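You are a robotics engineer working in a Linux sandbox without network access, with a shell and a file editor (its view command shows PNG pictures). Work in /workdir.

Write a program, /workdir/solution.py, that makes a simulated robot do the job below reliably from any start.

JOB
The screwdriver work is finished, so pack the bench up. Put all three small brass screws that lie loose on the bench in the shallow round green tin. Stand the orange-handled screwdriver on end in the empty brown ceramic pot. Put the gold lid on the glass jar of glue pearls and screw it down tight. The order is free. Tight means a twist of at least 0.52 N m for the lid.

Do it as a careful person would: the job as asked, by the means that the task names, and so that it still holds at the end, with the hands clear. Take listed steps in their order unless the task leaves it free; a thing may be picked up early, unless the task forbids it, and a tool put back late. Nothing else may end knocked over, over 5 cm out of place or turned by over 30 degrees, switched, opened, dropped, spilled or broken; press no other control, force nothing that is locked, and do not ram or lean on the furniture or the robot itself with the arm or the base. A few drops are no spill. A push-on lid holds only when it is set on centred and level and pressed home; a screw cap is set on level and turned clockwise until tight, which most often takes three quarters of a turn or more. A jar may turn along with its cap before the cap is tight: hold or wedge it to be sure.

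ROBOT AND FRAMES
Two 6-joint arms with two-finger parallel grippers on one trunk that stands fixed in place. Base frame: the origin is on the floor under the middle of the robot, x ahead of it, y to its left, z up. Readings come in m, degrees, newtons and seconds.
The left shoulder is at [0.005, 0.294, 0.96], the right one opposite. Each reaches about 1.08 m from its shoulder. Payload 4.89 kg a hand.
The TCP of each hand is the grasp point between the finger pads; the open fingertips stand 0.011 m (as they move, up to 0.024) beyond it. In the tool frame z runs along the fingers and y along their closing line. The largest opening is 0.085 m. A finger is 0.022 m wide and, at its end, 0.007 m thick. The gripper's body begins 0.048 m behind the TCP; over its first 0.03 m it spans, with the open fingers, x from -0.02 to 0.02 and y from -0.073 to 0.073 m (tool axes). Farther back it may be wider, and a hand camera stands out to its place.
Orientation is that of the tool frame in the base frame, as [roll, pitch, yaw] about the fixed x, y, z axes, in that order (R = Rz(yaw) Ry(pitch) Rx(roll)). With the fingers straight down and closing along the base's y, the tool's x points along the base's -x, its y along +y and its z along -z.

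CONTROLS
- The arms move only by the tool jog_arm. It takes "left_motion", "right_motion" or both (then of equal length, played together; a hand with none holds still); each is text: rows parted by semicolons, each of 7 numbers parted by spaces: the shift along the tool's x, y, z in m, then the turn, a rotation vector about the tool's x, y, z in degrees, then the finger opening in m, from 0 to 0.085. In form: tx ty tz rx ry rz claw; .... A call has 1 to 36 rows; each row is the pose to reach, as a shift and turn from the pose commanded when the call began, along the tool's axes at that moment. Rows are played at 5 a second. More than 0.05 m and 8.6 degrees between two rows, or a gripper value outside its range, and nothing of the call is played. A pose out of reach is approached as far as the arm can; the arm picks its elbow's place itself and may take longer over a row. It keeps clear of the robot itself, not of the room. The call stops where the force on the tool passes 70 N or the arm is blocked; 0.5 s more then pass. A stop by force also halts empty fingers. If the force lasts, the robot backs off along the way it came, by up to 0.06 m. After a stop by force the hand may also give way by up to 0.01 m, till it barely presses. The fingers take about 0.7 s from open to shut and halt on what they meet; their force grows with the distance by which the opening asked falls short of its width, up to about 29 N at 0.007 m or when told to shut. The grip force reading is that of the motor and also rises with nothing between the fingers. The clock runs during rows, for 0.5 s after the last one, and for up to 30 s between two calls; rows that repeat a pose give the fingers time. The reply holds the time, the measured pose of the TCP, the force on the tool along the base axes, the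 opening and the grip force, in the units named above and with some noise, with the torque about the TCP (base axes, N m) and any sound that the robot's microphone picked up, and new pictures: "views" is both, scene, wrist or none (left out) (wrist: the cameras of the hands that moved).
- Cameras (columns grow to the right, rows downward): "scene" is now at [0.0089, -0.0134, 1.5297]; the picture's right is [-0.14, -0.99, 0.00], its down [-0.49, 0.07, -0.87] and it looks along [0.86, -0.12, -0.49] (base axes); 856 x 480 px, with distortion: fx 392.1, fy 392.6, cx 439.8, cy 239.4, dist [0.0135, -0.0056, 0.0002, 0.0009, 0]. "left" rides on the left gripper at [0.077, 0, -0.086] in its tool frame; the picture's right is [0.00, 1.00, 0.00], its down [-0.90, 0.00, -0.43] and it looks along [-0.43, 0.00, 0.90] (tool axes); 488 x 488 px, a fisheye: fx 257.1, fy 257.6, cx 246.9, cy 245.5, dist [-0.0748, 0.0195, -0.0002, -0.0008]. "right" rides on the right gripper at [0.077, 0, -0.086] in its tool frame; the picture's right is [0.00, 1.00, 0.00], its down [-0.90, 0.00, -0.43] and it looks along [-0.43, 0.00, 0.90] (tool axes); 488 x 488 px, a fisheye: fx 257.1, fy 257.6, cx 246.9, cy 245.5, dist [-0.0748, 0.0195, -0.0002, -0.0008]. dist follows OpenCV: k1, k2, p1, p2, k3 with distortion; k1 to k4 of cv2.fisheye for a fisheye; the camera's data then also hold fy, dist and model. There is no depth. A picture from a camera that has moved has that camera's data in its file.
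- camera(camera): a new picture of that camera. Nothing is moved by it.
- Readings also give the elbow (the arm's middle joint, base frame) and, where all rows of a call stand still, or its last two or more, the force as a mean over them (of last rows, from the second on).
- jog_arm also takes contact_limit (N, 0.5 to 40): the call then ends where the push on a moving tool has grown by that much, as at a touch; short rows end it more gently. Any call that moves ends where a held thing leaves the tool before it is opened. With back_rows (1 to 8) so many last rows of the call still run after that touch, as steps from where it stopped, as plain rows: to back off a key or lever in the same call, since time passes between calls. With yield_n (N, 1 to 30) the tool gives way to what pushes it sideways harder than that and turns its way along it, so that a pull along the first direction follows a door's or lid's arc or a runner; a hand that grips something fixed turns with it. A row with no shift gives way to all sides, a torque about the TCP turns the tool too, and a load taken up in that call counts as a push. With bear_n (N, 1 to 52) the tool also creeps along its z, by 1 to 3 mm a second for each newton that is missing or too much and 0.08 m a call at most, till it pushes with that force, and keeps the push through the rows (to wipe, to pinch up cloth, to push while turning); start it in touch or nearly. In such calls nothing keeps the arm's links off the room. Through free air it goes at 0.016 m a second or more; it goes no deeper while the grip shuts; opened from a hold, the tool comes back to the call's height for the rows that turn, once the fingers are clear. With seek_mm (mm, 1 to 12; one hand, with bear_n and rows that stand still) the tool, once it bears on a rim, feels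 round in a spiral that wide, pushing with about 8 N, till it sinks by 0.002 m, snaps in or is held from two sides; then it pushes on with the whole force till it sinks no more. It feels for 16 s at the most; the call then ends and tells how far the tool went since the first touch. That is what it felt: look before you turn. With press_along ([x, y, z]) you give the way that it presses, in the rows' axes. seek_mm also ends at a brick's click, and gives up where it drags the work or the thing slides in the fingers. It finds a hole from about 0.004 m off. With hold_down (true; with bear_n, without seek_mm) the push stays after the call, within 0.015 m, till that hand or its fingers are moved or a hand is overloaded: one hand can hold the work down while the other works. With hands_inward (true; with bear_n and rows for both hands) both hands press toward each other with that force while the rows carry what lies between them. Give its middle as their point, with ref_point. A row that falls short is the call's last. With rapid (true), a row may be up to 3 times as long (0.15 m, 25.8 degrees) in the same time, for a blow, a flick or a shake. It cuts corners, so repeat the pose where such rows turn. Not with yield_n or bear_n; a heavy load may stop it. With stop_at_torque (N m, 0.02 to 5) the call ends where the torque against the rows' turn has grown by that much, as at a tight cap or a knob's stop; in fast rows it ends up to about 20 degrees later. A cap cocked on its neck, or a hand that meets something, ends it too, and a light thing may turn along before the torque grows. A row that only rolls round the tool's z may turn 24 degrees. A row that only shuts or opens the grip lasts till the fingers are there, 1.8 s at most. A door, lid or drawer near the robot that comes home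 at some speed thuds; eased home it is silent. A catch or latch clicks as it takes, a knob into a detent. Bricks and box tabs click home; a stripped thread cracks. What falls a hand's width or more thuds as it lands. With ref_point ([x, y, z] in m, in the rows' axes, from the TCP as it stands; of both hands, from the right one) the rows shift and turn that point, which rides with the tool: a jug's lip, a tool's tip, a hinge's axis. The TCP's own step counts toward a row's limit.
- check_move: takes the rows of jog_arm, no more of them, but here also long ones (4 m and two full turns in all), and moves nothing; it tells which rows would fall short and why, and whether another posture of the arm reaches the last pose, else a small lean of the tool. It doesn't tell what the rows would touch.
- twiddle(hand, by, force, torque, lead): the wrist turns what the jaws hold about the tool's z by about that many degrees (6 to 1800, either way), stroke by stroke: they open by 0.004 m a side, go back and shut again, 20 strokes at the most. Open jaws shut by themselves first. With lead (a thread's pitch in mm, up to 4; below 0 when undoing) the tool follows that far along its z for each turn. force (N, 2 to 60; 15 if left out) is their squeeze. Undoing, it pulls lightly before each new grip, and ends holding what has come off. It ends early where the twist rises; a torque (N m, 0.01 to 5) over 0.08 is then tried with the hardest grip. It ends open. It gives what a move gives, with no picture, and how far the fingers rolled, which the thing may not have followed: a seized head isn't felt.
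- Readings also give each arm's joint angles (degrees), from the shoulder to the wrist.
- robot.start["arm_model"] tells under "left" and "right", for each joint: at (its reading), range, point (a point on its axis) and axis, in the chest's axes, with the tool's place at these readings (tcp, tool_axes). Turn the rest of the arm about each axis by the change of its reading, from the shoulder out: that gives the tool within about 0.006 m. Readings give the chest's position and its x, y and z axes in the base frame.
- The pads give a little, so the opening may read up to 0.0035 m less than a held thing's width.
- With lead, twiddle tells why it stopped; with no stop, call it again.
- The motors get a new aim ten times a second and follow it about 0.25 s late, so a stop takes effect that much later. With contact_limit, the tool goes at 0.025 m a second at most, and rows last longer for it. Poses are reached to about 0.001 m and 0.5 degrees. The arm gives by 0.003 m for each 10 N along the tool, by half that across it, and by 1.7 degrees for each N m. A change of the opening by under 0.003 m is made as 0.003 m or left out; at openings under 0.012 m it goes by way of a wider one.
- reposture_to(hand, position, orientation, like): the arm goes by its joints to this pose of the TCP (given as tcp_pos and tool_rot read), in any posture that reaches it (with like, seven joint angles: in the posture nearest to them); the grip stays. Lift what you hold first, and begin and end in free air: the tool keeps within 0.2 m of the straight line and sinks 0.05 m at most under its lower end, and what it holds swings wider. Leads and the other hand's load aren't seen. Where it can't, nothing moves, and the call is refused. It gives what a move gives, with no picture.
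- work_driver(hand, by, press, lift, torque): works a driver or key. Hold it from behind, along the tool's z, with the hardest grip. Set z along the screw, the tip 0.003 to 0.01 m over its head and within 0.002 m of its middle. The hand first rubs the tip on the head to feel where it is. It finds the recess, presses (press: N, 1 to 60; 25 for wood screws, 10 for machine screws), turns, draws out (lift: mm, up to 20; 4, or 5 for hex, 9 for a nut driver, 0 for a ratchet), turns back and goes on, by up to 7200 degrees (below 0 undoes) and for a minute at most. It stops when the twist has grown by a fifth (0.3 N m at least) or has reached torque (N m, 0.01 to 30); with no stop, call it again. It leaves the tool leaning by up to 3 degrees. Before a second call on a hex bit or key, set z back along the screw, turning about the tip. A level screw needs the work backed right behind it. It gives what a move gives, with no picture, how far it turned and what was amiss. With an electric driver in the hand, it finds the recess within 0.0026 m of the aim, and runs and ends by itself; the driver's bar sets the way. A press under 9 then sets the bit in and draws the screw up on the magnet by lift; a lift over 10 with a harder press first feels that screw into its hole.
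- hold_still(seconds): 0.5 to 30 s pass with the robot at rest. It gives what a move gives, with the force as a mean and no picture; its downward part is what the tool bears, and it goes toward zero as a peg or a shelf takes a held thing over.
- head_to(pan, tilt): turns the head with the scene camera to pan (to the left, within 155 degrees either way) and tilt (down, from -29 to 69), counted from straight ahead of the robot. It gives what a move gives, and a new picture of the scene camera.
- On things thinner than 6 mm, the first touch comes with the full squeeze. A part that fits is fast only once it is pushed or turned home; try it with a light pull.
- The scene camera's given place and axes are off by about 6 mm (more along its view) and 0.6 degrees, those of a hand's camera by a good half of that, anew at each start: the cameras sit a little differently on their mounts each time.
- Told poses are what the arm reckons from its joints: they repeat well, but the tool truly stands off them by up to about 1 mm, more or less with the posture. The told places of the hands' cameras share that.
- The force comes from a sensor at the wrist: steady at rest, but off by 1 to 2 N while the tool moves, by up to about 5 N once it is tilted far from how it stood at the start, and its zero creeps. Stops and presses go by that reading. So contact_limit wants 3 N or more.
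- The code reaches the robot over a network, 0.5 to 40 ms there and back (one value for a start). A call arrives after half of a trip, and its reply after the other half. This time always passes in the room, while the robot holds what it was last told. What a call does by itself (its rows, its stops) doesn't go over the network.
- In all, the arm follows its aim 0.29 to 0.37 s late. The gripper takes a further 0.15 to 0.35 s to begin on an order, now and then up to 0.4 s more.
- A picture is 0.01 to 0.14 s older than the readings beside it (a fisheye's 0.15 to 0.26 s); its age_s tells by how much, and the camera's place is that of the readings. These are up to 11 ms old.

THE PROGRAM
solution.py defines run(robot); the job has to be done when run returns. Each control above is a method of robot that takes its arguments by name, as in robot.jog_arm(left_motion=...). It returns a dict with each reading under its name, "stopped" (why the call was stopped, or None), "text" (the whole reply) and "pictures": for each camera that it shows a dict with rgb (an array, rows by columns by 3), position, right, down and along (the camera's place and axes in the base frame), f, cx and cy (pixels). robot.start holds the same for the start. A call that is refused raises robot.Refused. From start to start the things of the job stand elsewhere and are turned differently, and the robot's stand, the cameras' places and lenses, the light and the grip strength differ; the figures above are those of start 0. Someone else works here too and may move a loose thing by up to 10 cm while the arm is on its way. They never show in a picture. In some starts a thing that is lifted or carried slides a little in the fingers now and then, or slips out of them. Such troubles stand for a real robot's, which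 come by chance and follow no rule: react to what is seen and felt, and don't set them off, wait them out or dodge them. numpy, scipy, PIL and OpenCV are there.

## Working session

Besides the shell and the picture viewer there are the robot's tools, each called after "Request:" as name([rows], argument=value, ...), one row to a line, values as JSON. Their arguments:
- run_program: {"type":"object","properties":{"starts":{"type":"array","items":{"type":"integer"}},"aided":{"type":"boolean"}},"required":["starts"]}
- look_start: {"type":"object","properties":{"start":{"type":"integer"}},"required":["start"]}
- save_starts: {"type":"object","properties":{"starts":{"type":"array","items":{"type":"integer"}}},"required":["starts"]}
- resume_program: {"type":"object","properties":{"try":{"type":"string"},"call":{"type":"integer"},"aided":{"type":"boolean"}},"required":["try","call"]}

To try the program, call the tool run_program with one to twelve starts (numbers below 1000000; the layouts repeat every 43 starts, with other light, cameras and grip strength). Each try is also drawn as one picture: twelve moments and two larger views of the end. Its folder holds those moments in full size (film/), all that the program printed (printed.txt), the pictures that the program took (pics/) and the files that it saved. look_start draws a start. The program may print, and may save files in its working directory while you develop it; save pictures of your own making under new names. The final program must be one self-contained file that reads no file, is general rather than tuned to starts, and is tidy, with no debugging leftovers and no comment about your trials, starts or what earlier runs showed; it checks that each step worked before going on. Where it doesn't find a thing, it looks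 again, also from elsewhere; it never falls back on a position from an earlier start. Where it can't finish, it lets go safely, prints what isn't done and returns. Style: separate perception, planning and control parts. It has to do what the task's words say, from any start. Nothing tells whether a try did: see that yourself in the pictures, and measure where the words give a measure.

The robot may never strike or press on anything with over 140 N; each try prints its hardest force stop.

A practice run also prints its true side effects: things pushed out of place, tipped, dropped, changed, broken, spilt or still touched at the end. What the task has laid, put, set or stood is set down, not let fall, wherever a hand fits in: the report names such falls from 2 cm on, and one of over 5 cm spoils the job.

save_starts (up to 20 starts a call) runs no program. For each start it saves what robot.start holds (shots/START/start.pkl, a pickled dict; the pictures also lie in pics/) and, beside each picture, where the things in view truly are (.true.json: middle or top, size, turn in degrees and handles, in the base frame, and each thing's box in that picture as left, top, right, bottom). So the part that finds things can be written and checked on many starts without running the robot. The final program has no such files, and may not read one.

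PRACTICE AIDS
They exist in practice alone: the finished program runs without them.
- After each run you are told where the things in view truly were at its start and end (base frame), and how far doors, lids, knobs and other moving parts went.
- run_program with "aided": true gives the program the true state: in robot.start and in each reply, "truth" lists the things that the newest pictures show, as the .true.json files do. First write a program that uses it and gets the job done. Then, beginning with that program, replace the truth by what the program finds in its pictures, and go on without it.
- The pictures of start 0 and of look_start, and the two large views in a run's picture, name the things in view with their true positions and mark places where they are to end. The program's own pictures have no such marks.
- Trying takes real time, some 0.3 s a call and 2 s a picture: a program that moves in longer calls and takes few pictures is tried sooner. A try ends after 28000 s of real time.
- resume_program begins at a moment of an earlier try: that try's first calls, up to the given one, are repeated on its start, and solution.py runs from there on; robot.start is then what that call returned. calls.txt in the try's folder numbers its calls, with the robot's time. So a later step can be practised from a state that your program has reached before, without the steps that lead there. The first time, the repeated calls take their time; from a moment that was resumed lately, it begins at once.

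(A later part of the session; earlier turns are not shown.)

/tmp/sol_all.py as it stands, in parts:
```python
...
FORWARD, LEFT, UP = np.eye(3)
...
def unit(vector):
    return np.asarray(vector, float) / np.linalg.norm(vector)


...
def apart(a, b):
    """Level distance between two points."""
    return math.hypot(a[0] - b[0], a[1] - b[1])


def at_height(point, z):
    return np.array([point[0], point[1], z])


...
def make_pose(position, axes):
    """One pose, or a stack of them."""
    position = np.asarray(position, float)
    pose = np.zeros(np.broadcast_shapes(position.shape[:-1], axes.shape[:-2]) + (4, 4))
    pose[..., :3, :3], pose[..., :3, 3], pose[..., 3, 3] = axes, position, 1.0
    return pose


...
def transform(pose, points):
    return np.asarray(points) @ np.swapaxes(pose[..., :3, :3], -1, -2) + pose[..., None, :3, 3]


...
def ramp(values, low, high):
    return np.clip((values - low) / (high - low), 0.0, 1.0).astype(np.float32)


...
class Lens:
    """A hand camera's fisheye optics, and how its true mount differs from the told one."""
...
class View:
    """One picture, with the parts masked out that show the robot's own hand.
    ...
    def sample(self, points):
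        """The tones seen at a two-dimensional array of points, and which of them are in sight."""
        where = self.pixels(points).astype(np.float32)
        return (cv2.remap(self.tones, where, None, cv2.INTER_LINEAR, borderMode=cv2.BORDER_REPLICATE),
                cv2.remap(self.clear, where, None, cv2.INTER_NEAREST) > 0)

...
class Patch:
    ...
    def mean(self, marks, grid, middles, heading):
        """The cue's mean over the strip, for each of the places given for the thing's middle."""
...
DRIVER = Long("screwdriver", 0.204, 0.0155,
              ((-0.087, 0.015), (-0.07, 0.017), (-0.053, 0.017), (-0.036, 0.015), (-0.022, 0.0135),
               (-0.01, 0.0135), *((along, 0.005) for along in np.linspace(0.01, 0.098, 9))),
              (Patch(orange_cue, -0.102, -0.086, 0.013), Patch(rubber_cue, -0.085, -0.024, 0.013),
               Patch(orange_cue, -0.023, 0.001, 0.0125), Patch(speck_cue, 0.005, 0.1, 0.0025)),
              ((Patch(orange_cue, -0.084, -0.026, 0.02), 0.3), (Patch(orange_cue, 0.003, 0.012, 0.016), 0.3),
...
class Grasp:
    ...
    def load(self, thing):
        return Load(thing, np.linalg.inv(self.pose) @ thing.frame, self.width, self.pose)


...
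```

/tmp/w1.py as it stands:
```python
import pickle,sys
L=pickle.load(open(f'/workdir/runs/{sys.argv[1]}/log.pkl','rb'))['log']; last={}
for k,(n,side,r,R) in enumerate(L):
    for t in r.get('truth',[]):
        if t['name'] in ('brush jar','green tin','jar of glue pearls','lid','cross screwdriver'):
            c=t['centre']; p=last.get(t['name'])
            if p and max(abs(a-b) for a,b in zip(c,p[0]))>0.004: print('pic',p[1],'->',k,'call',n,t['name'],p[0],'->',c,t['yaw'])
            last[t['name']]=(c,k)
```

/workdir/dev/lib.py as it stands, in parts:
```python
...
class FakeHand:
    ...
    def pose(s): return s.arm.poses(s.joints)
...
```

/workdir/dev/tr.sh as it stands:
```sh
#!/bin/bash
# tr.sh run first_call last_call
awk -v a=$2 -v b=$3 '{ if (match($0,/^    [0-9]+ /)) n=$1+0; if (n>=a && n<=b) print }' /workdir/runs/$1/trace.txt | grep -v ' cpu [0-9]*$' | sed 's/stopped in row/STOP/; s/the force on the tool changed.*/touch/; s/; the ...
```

```bash
cd /workdir && dev/tr.sh 026_start13 238 250 230; echo; dev/tr.sh 026_start13 267 278 230; echo; dev/tr.sh 026_start13 333 345 230
```

```text
    238 696s r jog 22  (0.4189 -0.6176 0.3195 h0 l0 r0) w0.0848 [0.6, -0.2, 0.1] g0 Tz 0.02 
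  ORANGE collar 0 0.47
  ORANGE collar 0 0.00
  ORANGE collar 0 0.32
  ORANGE collar 0 1.00
  ORANGE collar 0 0.35
  ORANGE collar 0 0.18
  ORANGE collar 21 1.00
  ORANGE collar 48 1.00
  ORANGE collar 17 1.00
  -> level 0.9351 edge 0.622
     tin (0.7392 -0.4892 h0) fit 0.70 err (-1 1) z0.010 yaw-178 tilt0
     pot (0.8106 -0.2215 h0) fit 0.90 err (-1 -1) z0.042 yaw-37 tilt0
     jar (0.8423 0.3349 h0) fit 0.57 err (1 -2) z0.054 yaw+175 tilt0
     screwdriver (0.6840 0.0515 h-97) fit 0.55 err (1 -1) z0.015 yaw-0 tilt0
     screw (0.6275 0.5475 h83) fit 0.27 err (-93 1036) z0.009 yaw+78 tilt27
  -> left (0.6842 0.0527 0.0279 h-97 l-25 r0) o0.055 cost 0.3
    239 731s l jog 24  (0.6800 0.0279 0.0817 h-97 l-25 r0) w0.0547 [0.8, -0.3, 0.1] g0 Tz 0.05 
    240 camera left pic 49
  -> screwdriver (0.6830 0.0545 h-97) fit 0.73 err (0 2) z0.015 yaw-1 tilt0
  -> left (0.6832 0.0557 0.0279 h-98 l-25 r0) o0.055 cost 0.0
    241 735s l jog 4  (0.6801 0.0298 0.0828 h-98 l-25 r0) w0.0547 [0.6, -0.4, -0.1] g0 Tz 0.03 
    242 740s l jog 22 c (0.6830 0.0558 0.0280 h-98 l-25 r0) w0.0547 [0.7, -1.0, 0.3] g0 Tz 0.06 
    243 742s l jog 3  (0.6829 0.0558 0.0279 h-98 l-25 r0) w0.0272 [0.8, -0.9, 0.3] g39 Tz 0.07 
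    244 743s l jog 5  (0.6816 0.0446 0.0533 h-98 l-25 r0) w0.0272 [0.9, -0.3, -1.5] g38 Tz 0.05 
    245 745s l jog 35  (0.6641 0.0549 0.1202 h-98 l-25 r0) w0.0000 [0.4, -0.5, 0.1] g28 Tz 0.02 STOP 4 (left hand): the held thing left the tool
    246 747s l jog 3  (0.6642 0.0549 0.1199 h-98 l-25 r0) w0.0399 [0.6, -0.7, -0.5] g0 Tz 0.04 
    247 749s l jog 9  (0.6604 0.0298 0.1746 h-98 l-25 r0) w0.0399 [0.9, 0.1, -0.5] g0 Tz 0.05 
!! place the screwdriver slipped out of the fingers 
!! stand_driver the screwdriver slipped out of the fingers 
    248 754s l jog 14  (0.7166 0.3518 0.2436 h-30 l0 r0) w0.0852 [-0.5, -0.6, 0.1] g0 Tz -0.03 
    249 camera left pic 50
    250 758s l jog 15  (0.8039 0.2174 0.2444 h-110 l0 r0) w0.0852 [0.2, 0.0, 0.0] g0 Tz 0.0 

    267 801s r jog 23  (0.4173 -0.6162 0.3197 h0 l0 r0) w0.0848 [0.1, 0.0, 0.7] g0 Tz 0.01 
  ORANGE collar 0 0.00
  ORANGE collar 0 0.00
  ORANGE collar 0 0.04
  ORANGE collar 0 0.43
  ORANGE collar 0 0.07
  ORANGE collar 1 1.00
  ORANGE collar 35 0.93
  ORANGE collar 4 1.00
  ORANGE collar 1 1.00
  -> level 0.9351 edge 0.630
     tin (0.7381 -0.4881 h0) fit 0.68 err (-2 2) z0.010 yaw-178 tilt0
     pot (0.8106 -0.2216 h0) fit 0.90 err (-1 -1) z0.042 yaw-37 tilt0
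     jar (0.8429 0.3343 h0) fit 0.57 err (2 -3) z0.054 yaw+175 tilt0
     screwdriver (0.6785 0.0380 h-102) fit 0.50 err (-1 -1) z0.015 yaw-0 tilt0
     screw (0.8855 0.3485 h-103) fit 0.35 err (125 838) z0.009 yaw+68 tilt9
  -> left (0.6788 0.0392 0.0279 h-102 l-25 r0) o0.055 cost 0.3
    268 831s l jog 25  (0.6757 0.0157 0.0813 h-102 l-25 r0) w0.0553 [0.7, -0.6, -0.2] g0 Tz 0.04 
    269 camera left pic 59
  -> screwdriver (0.6790 0.0390 h-102) fit 0.76 err (-0 0) z0.015 yaw-0 tilt0
  -> left (0.6793 0.0402 0.0279 h-102 l-25 r0) o0.055 cost 0.0
    270 836s l jog 4  (0.6733 0.0153 0.0827 h-102 l-25 r0) w0.0553 [1.1, -0.6, -0.5] g0 Tz 0.08 
    271 841s l jog 22 c (0.6792 0.0403 0.0280 h-102 l-25 r0) w0.0553 [0.5, -0.6, -0.3] g0 Tz 0.06 
    272 843s l jog 3  (0.6791 0.0403 0.0280 h-102 l-25 r0) w0.0275 [0.1, -0.6, -0.6] g39 Tz 0.05 
    273 844s l jog 5  (0.6767 0.0284 0.0537 h-102 l-25 r0) w0.0000 [0.7, -0.4, -1.0] g31 Tz 0.05 STOP 5 (left hand): the held thing left the tool
    274 846s l jog 3  (0.6767 0.0284 0.0537 h-102 l-25 r0) w0.0399 [0.9, -0.9, -1.1] g0 Tz 0.08 
    275 848s l jog 9  (0.6716 0.0035 0.1083 h-102 l-25 r0) w0.0399 [0.3, -0.6, -0.9] g0 Tz 0.03 
!! pick the screwdriver slipped out of the fingers 
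!! stand_driver the screwdriver slipped out of the fingers 
    276 852s l jog 15  (0.7465 0.3320 0.2439 h-30 l0 r0) w0.0852 [-0.3, -0.2, -0.5] g0 Tz -0.02 
    277 camera left pic 60
    278 856s l jog 15  (0.7942 0.2045 0.2445 h-110 l0 r0) w0.0852 [-0.3, -0.5, 0.0] g0 Tz 0.0 

    333 1047s r jog 23  (0.4160 -0.6159 0.3198 h0 l0 r0) w0.0848 [0.8, -0.6, -0.4] g0 Tz -0.01 
  ORANGE collar 0 0.69
  ORANGE collar 0 0.00
  ORANGE collar 0 0.00
  ORANGE collar 1 0.51
  ORANGE collar 0 0.18
  ORANGE collar 1 1.00
  ORANGE collar 7 1.00
  ORANGE collar 25 1.00
  ORANGE collar 1 1.00
  -> level 0.9351 edge 0.622
     tin (0.7385 -0.4877 h0) fit 0.70 err (-1 2) z0.010 yaw-178 tilt0
     pot (0.8107 -0.2216 h0) fit 0.90 err (-1 -1) z0.042 yaw-37 tilt0
     jar (0.8400 0.3342 h0) fit 0.62 err (-1 -3) z0.054 yaw+175 tilt0
     screwdriver (0.6740 0.0275 h-103) fit 0.50 err (1 -0) z0.015 yaw+0 tilt22
  -> left (0.6743 0.0287 0.0279 h-104 l-25 r0) o0.055 cost 0.3
    334 1073s l jog 25  (0.6680 0.0041 0.0844 h-104 l-25 r0) w0.0553 [0.7, -0.7, -0.7] g0 Tz 0.05 
    335 camera left pic 81
  -> screwdriver (0.6740 0.0275 h-103) fit 0.76 err (1 -0) z0.015 yaw+1 tilt22
  -> left (0.6743 0.0287 0.0279 h-103 l-25 r0) o0.055 cost 0.0
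    336 1076s l jog 4  (0.6691 0.0043 0.0826 h-103 l-25 r0) w0.0553 [0.7, -0.8, -0.3] g0 Tz 0.06 
    337 1081s l jog 22 c (0.6738 0.0287 0.0277 h-103 l-25 r0) w0.0553 [0.7, -1.2, -0.1] g0 Tz 0.08 
    338 1084s l jog 3  (0.6738 0.0287 0.0277 h-103 l-25 r0) w0.0272 [0.5, -1.1, -0.3] g39 Tz 0.07 
    339 1085s l jog 5  (0.6715 0.0172 0.0530 h-103 l-25 r0) w0.0272 [0.8, -0.3, -2.1] g39 Tz 0.04 
    340 1087s l jog 22  (0.6473 0.0329 0.1524 h-103 l-25 r0) w0.0000 [0.3, -0.7, -0.8] g31 Tz 0.02 STOP 6 (left hand): the held thing left the tool
    341 1089s l jog 3  (0.6477 0.0330 0.1520 h-103 l-25 r0) w0.0399 [0.6, -0.7, -1.0] g0 Tz 0.04 heard: thud, thud, thud, thud
    342 1092s l jog 9  (0.6413 0.0078 0.2073 h-103 l-25 r0) w0.0399 [0.6, -0.8, -0.9] g0 Tz 0.05 
!! place the screwdriver slipped out of the fingers 
!! stand_driver the screwdriver slipped out of the fingers 
    343 1096s l jog 15  (0.7770 0.2815 0.2440 h-30 l0 r0) w0.0852 [0.2, -0.2, -0.5] g0 Tz -0.01 
    344 camera left pic 82
    345 1100s l jog 15  (0.7862 0.1665 0.2437 h-110 l0 r0) w0.0852 [-0.1, -0.1, -0.4] g0 Tz -0.01 
```

```bash
cd /workdir && for s in 13 15 20; do echo == $s; grep -m1 "level" runs/026_start$s/trace.txt; python3 /tmp/w1.py 026_start$s | grep screwdriver; done; dev/tr.sh 026_start20 22 38 200; dev/tr.sh 026_start22 22 38 200;  dev/tr.sh 026_start22 60 74 200
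```

```text
== 13
  -> level 0.9351 edge 0.622
pic 25 -> 26 call 174 cross screwdriver [0.68, 0.054, 0.95] -> [0.814, -0.241, 1.138] -169.0
pic 26 -> 27 call 177 cross screwdriver [0.814, -0.241, 1.138] -> [0.814, -0.223, 1.041] -177.0
pic 27 -> 28 call 184 cross screwdriver [0.814, -0.223, 1.041] -> [0.681, 0.053, 0.95] -98.0
pic 37 -> 38 call 210 cross screwdriver [0.681, 0.053, 0.95] -> [0.82, -0.241, 1.138] 12.0
pic 38 -> 39 call 213 cross screwdriver [0.82, -0.241, 1.138] -> [0.814, -0.223, 1.041] -6.0
pic 39 -> 40 call 220 cross screwdriver [0.814, -0.223, 1.041] -> [0.683, 0.053, 0.95] -97.0
pic 49 -> 50 call 249 cross screwdriver [0.683, 0.053, 0.95] -> [0.679, 0.039, 0.95] -102.0
pic 59 -> 60 call 277 cross screwdriver [0.679, 0.039, 0.95] -> [0.674, 0.028, 0.95] -105.0
pic 69 -> 70 call 304 cross screwdriver [0.674, 0.028, 0.95] -> [0.817, -0.241, 1.137] -149.0
pic 70 -> 71 call 307 cross screwdriver [0.817, -0.241, 1.137] -> [0.812, -0.222, 1.041] -171.0
pic 71 -> 72 call 315 cross screwdriver [0.812, -0.222, 1.041] -> [0.673, 0.028, 0.95] -104.0
pic 81 -> 82 call 344 cross screwdriver [0.673, 0.028, 0.95] -> [0.486, 0.066, 0.016] -33.0
== 15
  -> level 0.9348 edge 0.576
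pic 35 -> 36 call 255 cross screwdriver [0.667, 0.043, 0.95] -> [0.41, -0.107, 0.013] 150.0
== 20
  -> level 0.9344 edge 0.576
pic 76 -> 77 call 463 cross screwdriver [0.667, 0.154, 0.95] -> [0.639, 0.145, 0.95] -99.0
pic 86 -> 87 call 489 cross screwdriver [0.639, 0.145, 0.95] -> [0.724, -0.021, 1.141] -102.0
pic 87 -> 88 call 492 cross screwdriver [0.724, -0.021, 1.141] -> [0.719, 0.001, 1.041] -114.0
pic 88 -> 89 call 495 cross screwdriver [0.719, 0.001, 1.041] -> [0.719, -0.014, 1.041] -81.0
    22 91s r jog 23  (0.8322 -0.1221 0.1138 h0 l0 r0) w0.0853 [-0.1, -0.4, 0.2] g0 Tz 0.01 
    23 camera right pic 9
  -> tin (0.7554 -0.1233 h0) fit 0.94 err (-1 -0) z0.010 yaw-103 tilt0
  TIN count 0 area 0 pic 9
  -> right (0.6710 -0.2603 0.0229 h-48 l0 r0) o0.028 cost 0.2
    24 96s r jog 13  (0.6719 -0.2608 0.0828 h-48 l0 r0) w0.0283 [-0.1, 0.4, -0.3] g0 Tz 0.02 
    25 camera right pic 10
  -> screw (0.6770 -0.2665 h131) fit 0.94 err (-1 1) z0.005 yaw-0 tilt0
  -> right (0.6710 -0.2598 0.0229 h-48 l0 r0) o0.028 cost 0.0
    26 99s r jog 4  (0.6711 -0.2596 0.0828 h-48 l0 r0) w0.0283 [-0.4, 0.0, -0.5] g0 Tz 0.0 
    27 104s r jog 23 c (0.6709 -0.2597 0.0227 h-48 l0 r0) w0.0283 [0.7, -0.8, 0.2] g0 Tz 0.01 STOP 22 (right hand): touch
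    28 105s r jog 2  (0.6708 -0.2597 0.0227 h-48 l0 r0) w0.0283 [0.3, -0.6, -0.4] g0 Tz 0.01 
    29 107s r jog 3  (0.6707 -0.2597 0.0230 h-48 l0 r0) w0.0224 [-0.1, -0.6, 0.7] g0 Tz 0.0 
    30 108s r jog 3  (0.6707 -0.2597 0.0232 h-48 l0 r0) w0.0156 [0.1, 0.2, 0.4] g0 Tz 0.0 
    31 110s r jog 3  (0.6705 -0.2598 0.0232 h-48 l0 r0) w0.0104 [-1.1, -0.4, 2.9] g27 Tz 0.0 
    32 112s r jog 5  (0.6705 -0.2597 0.0500 h-48 l0 r0) w0.0104 [0.2, 0.4, -0.7] g27 Tz -0.01 
    33 114s r jog 11  (0.7269 -0.2152 0.0597 h-54 l0 r0) w0.0000 [0.0, -0.2, -0.1] g22 Tz 0.0 STOP 6 (right hand): the held thing left the tool
    34 116s r jog 3  (0.7269 -0.2152 0.0597 h-54 l0 r0) w0.0221 [-0.2, -0.1, 0.1] g0 Tz -0.01 
    35 118s r jog 9  (0.7276 -0.2154 0.1196 h-54 l0 r0) w0.0221 [-0.1, -0.4, -0.1] g0 Tz -0.02 
!! place the screw slipped out of the fingers 
!! pack_screws the screw slipped out of the fingers 
    36 123s r jog 20  (0.4169 -0.6162 0.3200 h0 l0 r0) w0.0221 [0.6, 0.3, -0.2] g0 Tz -0.01 
    37 127s l jog 16  (0.7671 0.3817 0.1825 h-30 l0 r0) w0.0853 [0.1, 0.2, 1.0] g0 Tz 0.02 
    38 camera left pic 11
    22 90s r jog 19  (0.7878 -0.3257 0.1134 h80 l0 r0) w0.0853 [-0.1, 0.0, 0.4] g0 Tz -0.01 
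    23 camera right pic 9
  -> tin (0.7753 -0.4018 h0) fit 0.86 err (-2 0) z0.010 yaw+21 tilt0
  TIN count 0 area 0 pic 9
  -> right (0.8379 0.0392 0.0252 h35 l32 r0) o0.036 cost 1.8
    24 96s r jog 16  (0.8114 0.0212 0.0764 h35 l32 r0) w0.0356 [-0.1, -0.6, 1.2] g0 Tz 0.04 
    25 camera right pic 10
  -> screw (0.8305 0.0380 h14) fit 0.91 err (0 -1) z0.005 yaw+2 tilt0
  -> right (0.8369 0.0387 0.0252 h35 l32 r0) o0.036 cost 1.4
    26 101s r jog 4  (0.8113 0.0202 0.0764 h35 l32 r0) w0.0356 [0.2, -0.8, 1.4] g0 Tz 0.06 
    27 106s r jog 23 c (0.8370 0.0388 0.0254 h35 l32 r0) w0.0360 [0.3, -1.0, 2.3] g0 Tz 0.07 STOP 22 (right hand): touch
    28 107s r jog 2  (0.8370 0.0387 0.0254 h35 l32 r0) w0.0360 [0.0, -1.1, 1.8] g0 Tz 0.05 
    29 109s r jog 3  (0.8361 0.0383 0.0258 h35 l32 r0) w0.0300 [1.7, -0.6, 4.2] g1 Tz 0.05 
    30 110s r jog 3  (0.8365 0.0380 0.0261 h35 l32 r0) w0.0244 [0.5, -2.5, 5.1] g1 Tz 0.07 
    31 112s r jog 3  (0.8366 0.0384 0.0265 h35 l32 r0) w0.0176 [0.3, -2.1, 4.7] g0 Tz 0.07 
    32 113s r jog 3  (0.8362 0.0384 0.0265 h35 l32 r0) w0.0120 [0.2, -0.2, 4.3] g1 Tz 0.01 
    33 115s r jog 3  (0.8359 0.0388 0.0265 h35 l32 r0) w0.0099 [-1.4, -0.9, 6.2] g32 Tz 0.03 
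    34 117s r jog 5  (0.8244 0.0300 0.0486 h35 l32 r0) w0.0099 [0.5, -0.9, 1.0] g31 Tz 0.07 
    35 120s r jog 32  (0.8172 -0.1573 0.1251 h11 l31 r0) w0.0000 [-0.1, -0.9, 1.3] g26 Tz 0.05 heard: thud STOP 14 (right hand): the held thing left the tool
    36 122s r jog 3  (0.8171 -0.1576 0.1252 h11 l31 r0) w0.0209 [0.4, -0.8, 1.2] g0 Tz 0.05 
    37 125s r jog 9  (0.7867 -0.1636 0.1762 h11 l31 r0) w0.0209 [0.2, -1.2, 0.6] g0 Tz 0.07 
!! place the screw slipped out of the fingers 
!! pack_screws the screw slipped out of the fingers 
    38 129s r jog 21  (0.4173 -0.6163 0.3194 h0 l0 r0) w0.0209 [-0.2, -0.4, 0.0] g0 Tz 0.02 
    60 camera right pic 20
  -> tin (0.7752 -0.4015 h0) fit 0.86 err (-2 0) z0.010 yaw+21 tilt0
  TIN count 0 area 0 pic 20
  -> right (0.6534 0.0366 0.0237 h26 l0 r0) o0.028 cost 0.3
    61 226s r jog 18  (0.6536 0.0359 0.0832 h26 l0 r0) w0.0280 [-0.1, 0.3, 0.3] g0 Tz 0.0 
    62 camera right pic 21
  -> screw (0.6610 0.0410 h-155) fit 0.95 err (-2 0) z0.005 yaw-1 tilt0
  -> right (0.6528 0.0373 0.0237 h24 l0 r0) o0.028 cost 0.0
    63 231s r jog 4  (0.6527 0.0370 0.0843 h24 l0 r0) w0.0280 [0.2, 0.3, 0.4] g0 Tz 0.01 
    64 236s r jog 23 c (0.6524 0.0375 0.0237 h24 l0 r0) w0.0284 [-0.2, 0.4, 1.2] g0 Tz 0.02 STOP 22 (right hand): touch
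    65 237s r jog 2  (0.6524 0.0375 0.0238 h24 l0 r0) w0.0280 [-0.1, 0.6, 0.6] g0 Tz -0.02 
    66 238s r jog 3  (0.6525 0.0374 0.0241 h24 l0 r0) w0.0224 [0.4, -0.2, 1.2] g0 Tz -0.01 
    67 240s r jog 3  (0.6523 0.0372 0.0242 h24 l0 r0) w0.0164 [-0.4, 0.4, 1.1] g0 Tz 0.0 
    68 242s r jog 3  (0.6526 0.0374 0.0242 h24 l0 r0) w0.0104 [0.1, -1.0, 3.2] g32 Tz -0.02 
    69 243s r jog 5  (0.6525 0.0377 0.0515 h24 l0 r0) w0.0104 [0.6, 0.2, 0.6] g32 Tz -0.02 
    70 250s r jog 31  (0.8296 -0.3770 0.0984 h20 l0 r0) w0.0000 [-0.1, 0.5, 1.1] g24 Tz 0.01 STOP 28 (right hand): the held thing left the tool
    71 251s r jog 3  (0.8296 -0.3773 0.0989 h20 l0 r0) w0.0220 [0.2, 0.9, 0.8] g0 Tz -0.01 
    72 254s r jog 9  (0.8295 -0.3775 0.1586 h20 l0 r0) w0.0220 [-0.3, 0.1, 0.2] g0 Tz -0.02 
!! place the screw slipped out of the fingers 
!! pack_screws the screw slipped out of the fingers 
    73 258s r jog 18  (0.4163 -0.6157 0.3195 h0 l0 r0) w0.0220 [0.8, 0.6, 1.1] g0 Tz 0.0 
    74 263s l jog 18  (0.7765 0.2814 0.1837 h-30 l0 r0) w0.0853 [0.2, 0.3, 0.6] g0 Tz 0.01 
```

View /workdir/runs/026_start15/film.png

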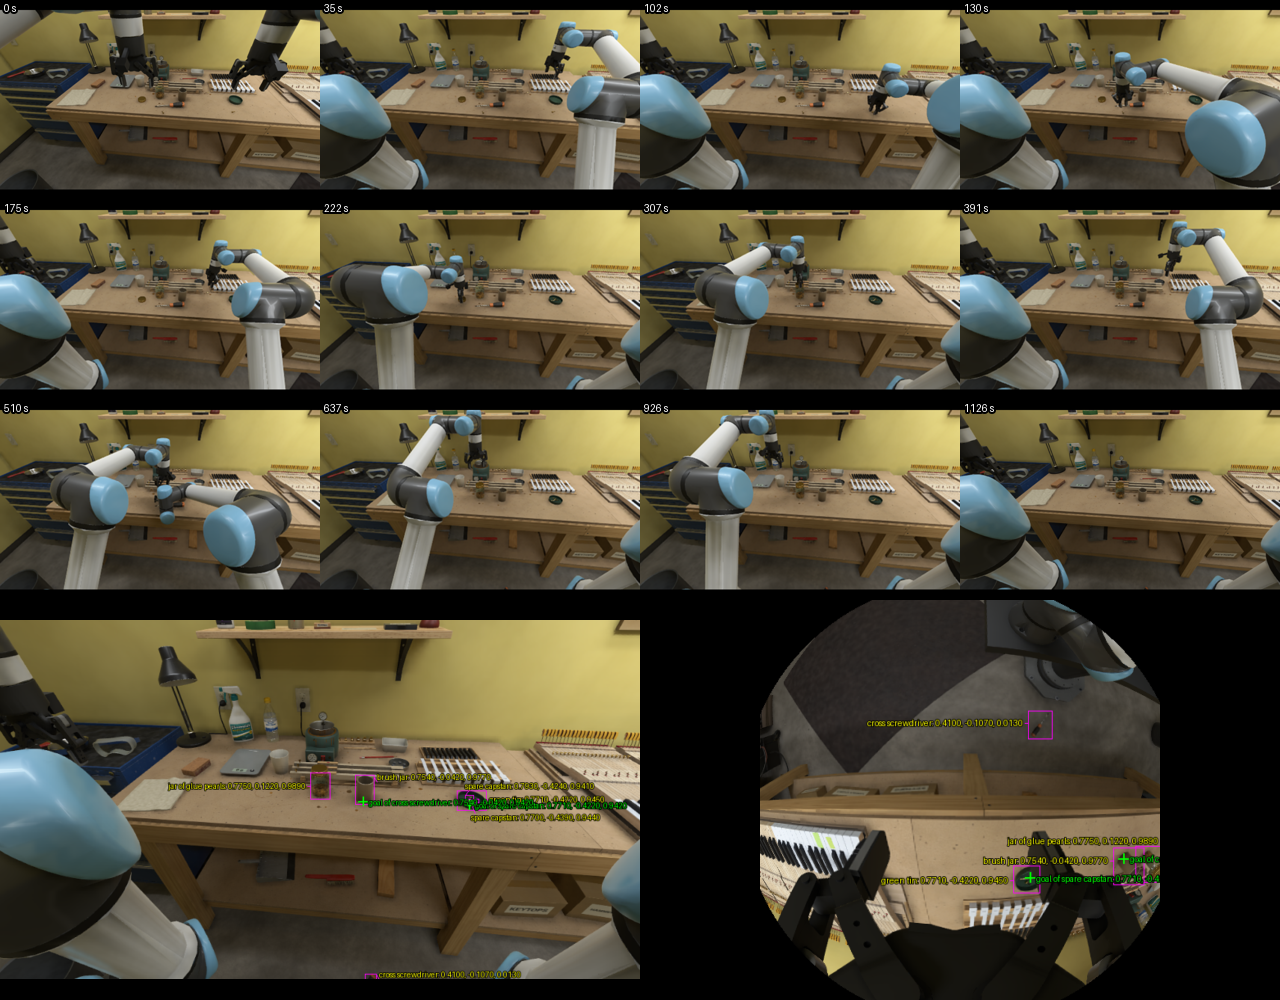

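```bash
cd /workdir && python3 - <<'EOF'
import pickle,cv2,numpy as np
ims=[]
for run,ks in (('026_start13',(26,27)),('026_start19',(26,27)),('026_start8',(35,36)),('026_start11',(-3,-2))):
    L=pickle.load(open(f'/workdir/runs/{run}/log.pkl','rb'))['log']
    for k in ks:
        n,side,r,_=L[k]; im=r['pictures'][side]['rgb'][...,::-1].copy(); im=cv2.resize(im[100:420,84:404],(400,400),interpolation=cv2.INTER_CUBIC)
        cv2.putText(im,run[4:]+' %d'%k,(5,20),0,0.6,(0,255,255),2); ims.append(im)
cv2.imwrite('dev/v.png',np.vstack([np.hstack(ims[0::2]),np.hstack(ims[1::2])]))
EOF
```

```text
(no output)
```

View /workdir/dev/v.png

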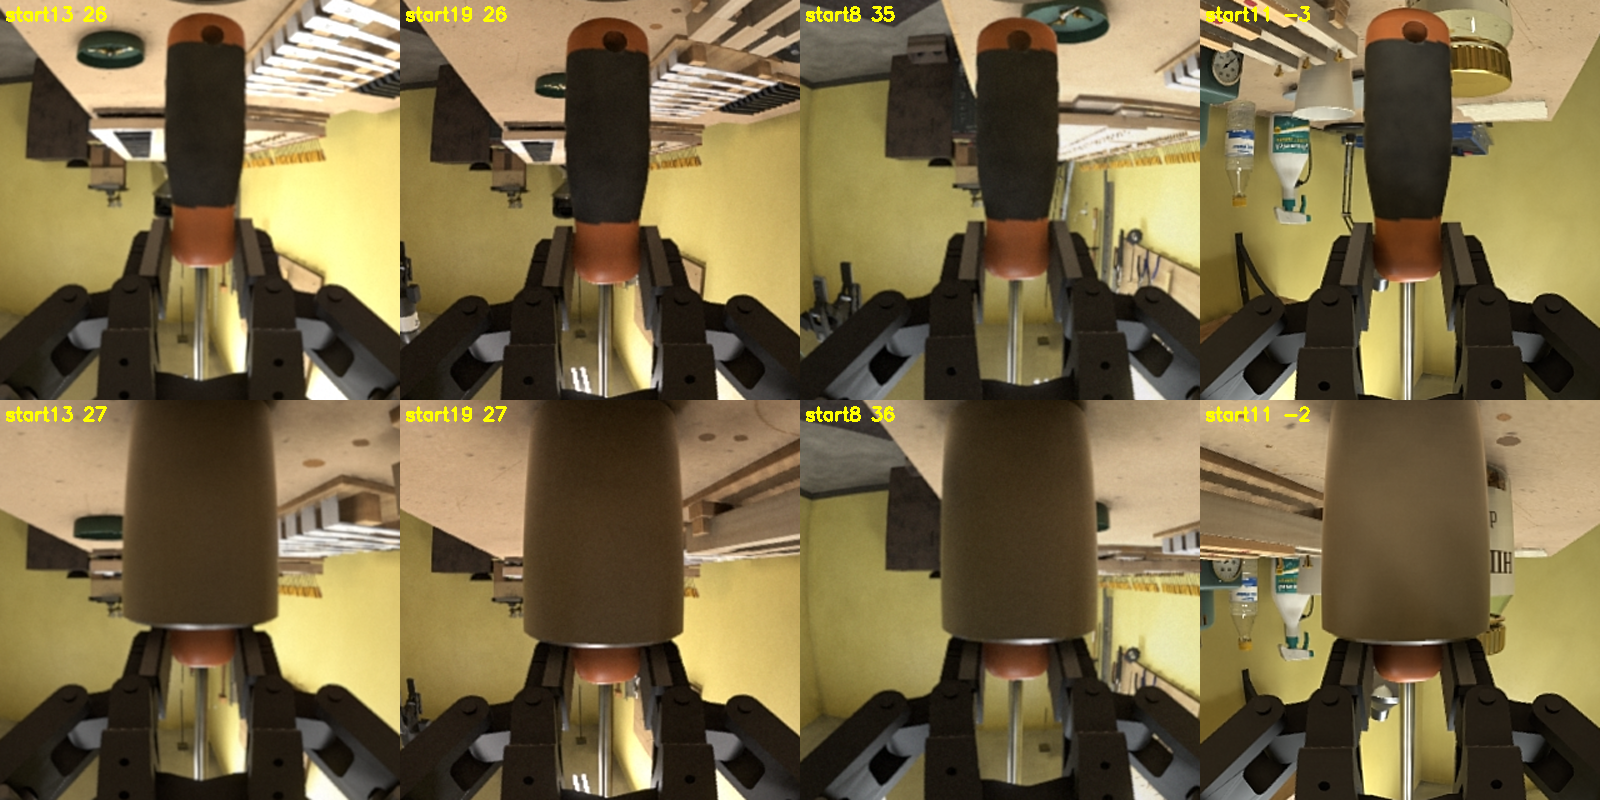

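```bash
cd /workdir && cat > /tmp/b1.py <<'EOF'
exec(open('/workdir/dev/lib.py').read())
def areas(point,radius,view):
    toward = unit(view.pose[:3, 3] - point); across = unit(np.cross(toward, [0.01, 0.0, 1.0]))
    a, b = np.mgrid[-radius:radius:0.001, -radius:radius:0.001][..., None]
    tones, seen = view.sample(point + a * across + b * np.cross(toward, across))
    return np.array([np.sum(ramp(tones[...,1],lo,hi)*seen) for lo,hi in ((.1,.22),(.2,.3),(.25,.35),(.3,.4))]),seen.mean()
R_={'out':[],'in':[],'cfull':[],'cempty':[]}
for run in sorted(glob.glob('/workdir/runs/02[2-9]_*/log.pkl')+glob.glob('/workdir/runs/015_*/log.pkl')):
    d=pickle.load(open(run,'rb')); last={}
    for k,(n,side,r,R) in enumerate(d['log']):
        for t in r.get('truth',[]): last[t['name']]=t
        if 'brush jar' not in last or 'cross screwdriver' not in last: continue
        p=r['pictures'][side]; L=Lens(p); L.mount=d['mounts'][side]
        T=make_pose(R[side+'_tcp_pos'],Rotation.from_euler('xyz',R[side+'_tool_rot'],degrees=True).as_matrix())
        if R.get('load',[''])[0]=='screwdriver':
            v=View(p,L,R[side+'_width']); F=T@R['load'][1]; pt=transform(F,[[-0.093,0,DRIVER.axis_height]])[0]
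            R_['out' if pt[2]>1.0 else 'in'].append(areas(pt,0.014,v)[0])
        elif 'load' not in R:
            pot=at_height(last['brush jar']['centre'],d['level']); full=apart(pot,last['cross screwdriver']['centre'])<0.04 and last['cross screwdriver']['centre'][2]>1
            m=pot+0.098*UP
            if np.linalg.norm(p['position']-m)<0.3 and (full or k%3==0):
                v=View(p,L,R[side+'_width']); a,s=areas(m,0.03,v)
                if s>0.9: R_['cfull' if full else 'cempty'].append(a)
for k,v in R_.items():
    v=np.array(v); print(k,len(v)); print(np.percentile(v,[0,5,50,95,100],axis=0).round().T)
EOF
OMP_NUM_THREADS=1 timeout 550 python3 /tmp/b1.py
```

```text
out 41
[[305. 340. 362. 414. 418.]
 [279. 304. 338. 365. 389.]
 [263. 282. 320. 342. 369.]
 [238. 253. 296. 318. 342.]]
in 35
[[  0.   0.  93. 171. 193.]
 [  0.   0.   0.   0.   1.]
 [  0.   0.   0.   0.   0.]
 [  0.   0.   0.   0.   0.]]
cfull 51
[[ 348.  386.  736. 1018. 1157.]
 [ 274.  315.  585.  754.  886.]
 [ 195.  263.  455.  608.  725.]
 [  79.  155.  331.  429.  510.]]
cempty 102
[[  0.   0.   9. 110. 247.]
 [  0.   0.   0.  22. 144.]
 [  0.   0.   0.  15. 125.]
 [  0.   0.   0.   7. 104.]]
```

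```bash
cd /workdir && dev/tr.sh 026_start7 78 92 200; echo; dev/tr.sh 026_start15 152 163 200; echo;  python3 /tmp/w1.py 026_start15 | head; python3 /tmp/w1.py 026_start7
```

```text
    78 camera right pic 19
  -> jar (0.8431 0.0543 h0) fit 0.85 err (-1 -1) z0.054 yaw+6 tilt0
  -> right (0.8431 0.0543 0.0851 h60 l18 r0) o0.085 cost 5.1
    79 219s r jog 4  (0.8340 0.0376 0.1426 h60 l18 r0) w0.0852 [-0.3, 1.0, -1.7] g0 Tz -0.07 
    80 224s r jog 22 c (0.8426 0.0548 0.0851 h60 l18 r0) w0.0852 [-1.3, 0.6, 0.2] g0 Tz -0.09 
    81 226s r jog 3  (0.8427 0.0546 0.0853 h60 l18 r0) w0.0672 [-0.8, 0.6, 0.5] g31 Tz -0.07 
    82 227s r jog 3  (0.8406 0.0498 0.0989 h60 l18 r0) w0.0672 [-1.4, 0.8, -3.2] g31 Tz -0.11 
    83 231s r jog 14  (0.8112 -0.1498 0.1014 h60 l18 r0) w0.0612 [-1.4, 3.5, 2.8] g30 Tz -0.14 
    84 232s r jog 2  (0.8115 -0.1498 0.1014 h60 l18 r0) w0.0612 [-2.2, 3.0, 4.1] g29 Tz -0.14 
    85 233s r jog 2  (0.8120 -0.1494 0.1014 h60 l18 r0) w0.0612 [-2.6, 3.3, 6.0] g29 Tz -0.15 
    86 234s r jog 16 c (0.8121 -0.1492 0.1014 h60 l17 r0) w0.0612 [-1.5, 2.1, 0.6] g28 Tz -0.12 STOP 2 (right hand): touch
    87 235s r jog 2  (0.8127 -0.1501 0.1016 h60 l18 r0) w0.0607 [-1.2, 2.6, 2.9] g29 Tz -0.09 
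!! place the jar did not come to rest at the height where it should 
!! seal_jar the jar did not come to rest at the height where it should 
    88 244s r jog 14 c (0.8424 0.0544 0.1081 h60 l18 r0) w0.0604 [-1.3, 0.3, -2.1] g26 Tz -0.08 
    89 245s r jog 2  (0.8424 0.0544 0.1107 h60 l18 r0) w0.0604 [-1.1, 0.6, -2.0] g26 Tz -0.09 
    90 247s r jog 18 c (0.8426 0.0546 0.1023 h60 l18 r0) w0.0604 [-1.9, -0.1, -0.5] g27 Tz -0.1 STOP 4 (right hand): touch
    91 248s r jog 3  (0.8426 0.0546 0.1023 h60 l18 r0) w0.0835 [-1.4, 0.8, -0.7] g0 Tz -0.09 
    92 251s r jog 9  (0.8340 0.0391 0.1598 h60 l18 r0) w0.0840 [-1.9, 0.7, -0.5] g0 Tz -0.14 

    152 312s l jog 9  (0.7725 0.1239 0.1808 h-70 l1 r0) w0.0735 [0.0, -0.4, -0.5] g0 Tz -0.02 
  -> right (0.7716 0.1212 0.0507 h-150 l-80 r0) t70/90 cost 1.9
    153 316s l jog 21  (0.4161 0.6159 0.3197 h0 l0 r0) w0.0735 [0.2, -0.5, 0.2] g0 Tz 0.0 
    154 321s r rep 1 hpol (0.5398 -0.4520 0.3515 h161 l-80 r1) w0.0851 [1.3, 1.5, -1.9] g0 Tz -0.2 
    155 326s r jog 22  (0.6967 0.0767 0.0671 h-150 l-80 r0) w0.0851 [2.1, 0.6, -0.9] g0 Tz 0.11 
    156 332s l jog 22  (0.7292 0.0666 0.1780 h-130 l0 r0) w0.0851 [0.1, -0.3, -0.2] g0 Tz 0.0 
    157 camera left pic 21
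  -> jar (0.7747 0.1218 h0) fit 0.83 err (2 -2) z0.054 yaw-82 tilt0
    158 334s r jog 2  (0.6944 0.0747 0.0662 h-152 l-80 r-2) w0.0851 [1.8, 0.4, -0.9] g0 Tz 0.1 
    159 336s r jog 29 c (0.7313 0.0967 0.0592 h-148 l-80 r2) w0.0851 [1.6, 0.8, -1.0] g0 Tz 0.08 STOP 12 (right hand): touch
!! take_hold the fingers met something on their way to the jar 
    160 338s r jog 3  (0.7313 0.0966 0.0593 h-148 l-80 r2) w0.0851 [1.8, 0.6, -0.4] g0 Tz 0.1 
    161 341s r jog 13  (0.6545 0.0525 0.0742 h-148 l-80 r2) w0.0851 [2.0, 0.6, -0.8] g0 Tz 0.08 
!! seal_jar the fingers met something on their way to the jar 
    162 346s r jog 21  (0.5372 -0.4519 0.3509 h159 l-80 r-1) w0.0851 [1.5, 1.5, -2.2] g0 Tz -0.22 
    163 350s r rep 1 hpol (0.4165 -0.6157 0.3196 h0 l0 r0) w0.0851 [-0.1, 0.0, -0.1] g0 Tz 0.01 

pic 19 -> 20 call 83 lid [0.72, 0.25, 0.942] -> [0.799, 0.08, 1.064] -70.0
pic 20 -> 21 call 157 lid [0.799, 0.08, 1.064] -> [0.773, 0.124, 1.042] -79.0
pic 31 -> 32 call 198 jar of glue pearls [0.773, 0.124, 0.989] -> [0.737, 0.092, 0.989] 82.0
pic 31 -> 32 call 198 lid [0.773, 0.124, 1.042] -> [0.737, 0.092, 1.042] -79.0
pic 34 -> 35 call 246 jar of glue pearls [0.738, 0.09, 0.989] -> [0.775, 0.122, 0.989] 82.0
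pic 34 -> 35 call 246 lid [0.738, 0.09, 1.039] -> [0.775, 0.122, 1.039] 22.0
pic 35 -> 36 call 255 cross screwdriver [0.667, 0.043, 0.95] -> [0.41, -0.107, 0.013] 150.0
pic 29 -> 30 call 126 jar of glue pearls [0.842, 0.055, 0.989] -> [0.811, -0.15, 0.989] -7.0
pic 30 -> 31 call 132 lid [0.82, 0.2, 0.942] -> [0.85, -0.164, 1.065] -150.0
pic 31 -> 32 call 157 lid [0.85, -0.164, 1.065] -> [0.812, -0.15, 1.042] -150.0
pic 34 -> 35 call 205 jar of glue pearls [0.81, -0.154, 0.989] -> [0.844, 0.054, 0.989] -10.0
pic 34 -> 35 call 205 lid [0.81, -0.154, 1.039] -> [0.844, 0.054, 1.039] -52.0
pic 35 -> 36 call 212 cross screwdriver [0.76, 0.01, 0.95] -> [0.799, -0.247, 1.14] 83.0
pic 36 -> 37 call 215 cross screwdriver [0.799, -0.247, 1.14] -> [0.78, -0.236, 1.041] 1.0
pic 37 -> 38 call 218 cross screwdriver [0.78, -0.236, 1.041] -> [0.769, -0.227, 1.041] 144.0
```

```bash
cd /workdir && dev/tr.sh 026_start20 150 350 200 | grep -v "^ *[0-9]* [0-9]*s . jog [0-9]*  " | cut -c1-190 | head -70
```

```text
    151 camera left pic 52
    153 camera left pic 53
    155 camera left pic 54
    157 camera left pic 55
    160 camera right pic 56
    162 camera right pic 57
    164 camera right pic 58
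    166 camera right pic 59
    168 camera right pic 60
  -> level 0.9344 edge 0.576
     tin (0.7555 -0.1231 h0) fit 0.78 err (-1 -1) z0.010 yaw-103 tilt0
     pot (0.7177 -0.0013 h0) fit 0.96 err (-0 -0) z0.042 yaw-168 tilt0
     jar (0.7753 0.1862 h0) fit 0.64 err (1 1) z0.054 yaw+5 tilt0
     lid (0.7223 0.3025 h0) fit 0.71
     screwdriver (0.6675 0.1540 h-103) fit 0.58 err (0 0) z0.015 yaw+0 tilt0
     screw (0.6960 -0.2530 h93) fit 0.29 err (0 -6) z0.014 yaw+34 tilt88
     screw (0.5810 0.5440 h82) fit 0.24 err (-189 655) z0.008 yaw-115 tilt62
     screw (0.5810 0.4500 h-81) fit 0.21 err (-189 561) z0.008 yaw+81 tilt62
  -> right (0.7710 0.1837 0.0503 h-150 l-80 r0) t70/90 cost 1.6
  -> right (0.7622 0.1768 0.0503 h-140 l-80 r0) t80/90 cost 2.2
  -> left (0.7223 0.3025 0.0209 h-80 l0 r0) o0.080 cost 0.2
    171 camera left pic 61
  -> lid (0.7217 0.3005 h0) fit 0.76 err (2 1) z0.007 yaw+90 tilt0
  -> left (0.7217 0.3005 0.0209 h-80 l0 r0) o0.080 cost 0.0
    173 614s l jog 22 c (0.7219 0.3007 0.0209 h-80 l0 r0) w0.0803 [0.6, -0.5, 2.7] g0 Tz 0.02 
    177 camera left pic 62
  LOAD lid pic 62 true-expected in tool mm [-0. -1. -1.] tilt 0
  -> jar (0.7765 0.1873 h0) fit 0.87 err (2 2) z0.054 yaw+5 tilt0
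  -> [[0.32, 0.57, 2.12], [-0.09, 0.03, 0.03]]
    184 632s l jog 15 c (0.7760 0.1874 0.1286 h-70 l0 r0) w0.0577 [0.6, 0.0, 2.8] g27 Tz 0.03 STOP 4 (left hand): touch
    185 634s l jog 8 bh (0.7758 0.1874 0.1285 h-70 l0 r0) w0.0577 [0.7, 0.1, 4.1] g26 Tz 0.03 
  -> [[0.57, 0.1, 4.57], [-0.06, 0.11, 0.02]]
  -> [[0.88, -0.22, 2.2], [0.03, 0.13, 0.01]]
  -> [[0.3, 0.12, 1.7], [-0.02, 0.06, 0.02]]
    200 650s l jog 15 c (0.7739 0.1875 0.1282 h-70 l0 r1) w0.0577 [0.3, -0.5, 2.4] g27 Tz 0.02 STOP 4 (left hand): touch
    201 652s l jog 8 bh (0.7738 0.1874 0.1281 h-70 l0 r0) w0.0577 [0.8, 0.0, 4.0] g27 Tz 0.02 
  -> [[0.8, 0.15, 4.0], [-0.06, 0.16, 0.02]]
  -> [[0.35, -0.25, 1.65], [0.05, 0.05, 0.02]]
  -> [[1.83, 0.18, 1.62], [-0.03, 0.26, 0.01]]
    216 668s l jog 15 c (0.7721 0.1870 0.1284 h-70 l0 r0) w0.0577 [1.2, -0.3, 2.7] g27 Tz 0.04 STOP 4 (left hand): touch
    217 670s l jog 8 bh (0.7721 0.1871 0.1284 h-70 l0 r0) w0.0577 [0.4, 0.1, 4.4] g27 Tz 0.03 
  -> [[0.5, 0.0, 4.47], [0.04, 0.01, 0.03]]
  -> [[0.78, 0.18, 2.55], [-0.02, 0.11, 0.01]]
  -> [[0.38, -0.3, 1.8], [0.04, 0.06, 0.0]]
    232 686s l jog 15 c (0.7737 0.1876 0.1275 h-70 l0 r0) w0.0577 [0.7, -0.5, 3.2] g27 Tz 0.02 STOP 4 (left hand): touch
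    233 688s l jog 8 bh (0.7736 0.1875 0.1274 h-70 l0 r0) w0.0577 [1.2, -0.7, 5.1] g27 Tz 0.02 
  -> [[0.65, -0.55, 3.72], [0.06, 0.15, 0.02]]
  -> [[0.7, -0.35, 2.68], [0.04, 0.11, 0.01]]
  -> [[1.55, 0.33, 2.12], [-0.03, 0.22, 0.01]]
    248 704s l jog 15 c (0.7715 0.1880 0.1283 h-70 l0 r0) w0.0577 [0.2, -0.3, 3.4] g27 Tz 0.03 STOP 4 (left hand): touch
    249 706s l jog 8 bh (0.7715 0.1881 0.1283 h-70 l0 r0) w0.0577 [0.7, 0.0, 3.2] g26 Tz 0.02 
  -> [[0.37, -0.15, 4.05], [0.06, 0.02, 0.03]]
  -> [[0.7, 0.55, 2.2], [-0.09, 0.1, 0.02]]
  -> [[0.38, 0.15, 1.88], [-0.04, 0.06, 0.02]]
    264 722s l jog 15 c (0.7730 0.1894 0.1274 h-70 l0 r0) w0.0577 [0.7, 0.4, 3.0] g27 Tz 0.02 STOP 4 (left hand): touch
    265 724s l jog 8 bh (0.7735 0.1890 0.1273 h-70 l0 r0) w0.0577 [0.1, -0.1, 3.9] g27 Tz 0.01 
  -> [[0.25, 0.0, 4.32], [-0.07, 0.13, 0.02]]
  -> [[1.52, 0.23, 2.17], [-0.03, 0.22, 0.0]]
  -> [[0.7, -0.08, 1.7], [0.01, 0.11, 0.01]]
    280 740s l jog 15 c (0.7723 0.1884 0.1272 h-70 l0 r0) w0.0577 [0.7, 0.4, 2.8] g27 Tz 0.02 STOP 5 (left hand): touch
    281 742s l jog 8 bh (0.7718 0.1879 0.1272 h-70 l0 r0) w0.0577 [2.0, 1.1, 4.3] g26 Tz 0.03 
  -> [[1.85, 1.25, 4.22], [-0.12, -0.0, 0.02]]
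  -> [[0.65, -0.98, 2.28], [0.13, 0.09, 0.02]]
  -> [[0.62, 0.5, 1.55], [-0.07, 0.08, 0.0]]
    296 758s l jog 15 c (0.7729 0.1868 0.1272 h-70 l0 r0) w0.0577 [0.1, 0.7, 3.2] g27 Tz 0.03 STOP 4 (left hand): touch
    297 760s l jog 8 bh (0.7731 0.1867 0.1258 h-70 l0 r0) w0.0577 [1.5, 1.2, 3.8] g27 Tz 0.02 
  -> [[1.58, 0.95, 4.05], [-0.13, 0.15, 0.02]]
  -> [[1.32, 0.58, 2.02], [-0.07, 0.19, 0.01]]
  -> [[1.0, 0.25, 1.78], [-0.04, 0.14, 0.0]]
    312 776s l jog 15 c (0.7719 0.1857 0.1290 h-70 l0 r1) w0.0577 [0.7, 0.8, 2.8] g27 Tz 0.02 STOP 4 (left hand): touch
```

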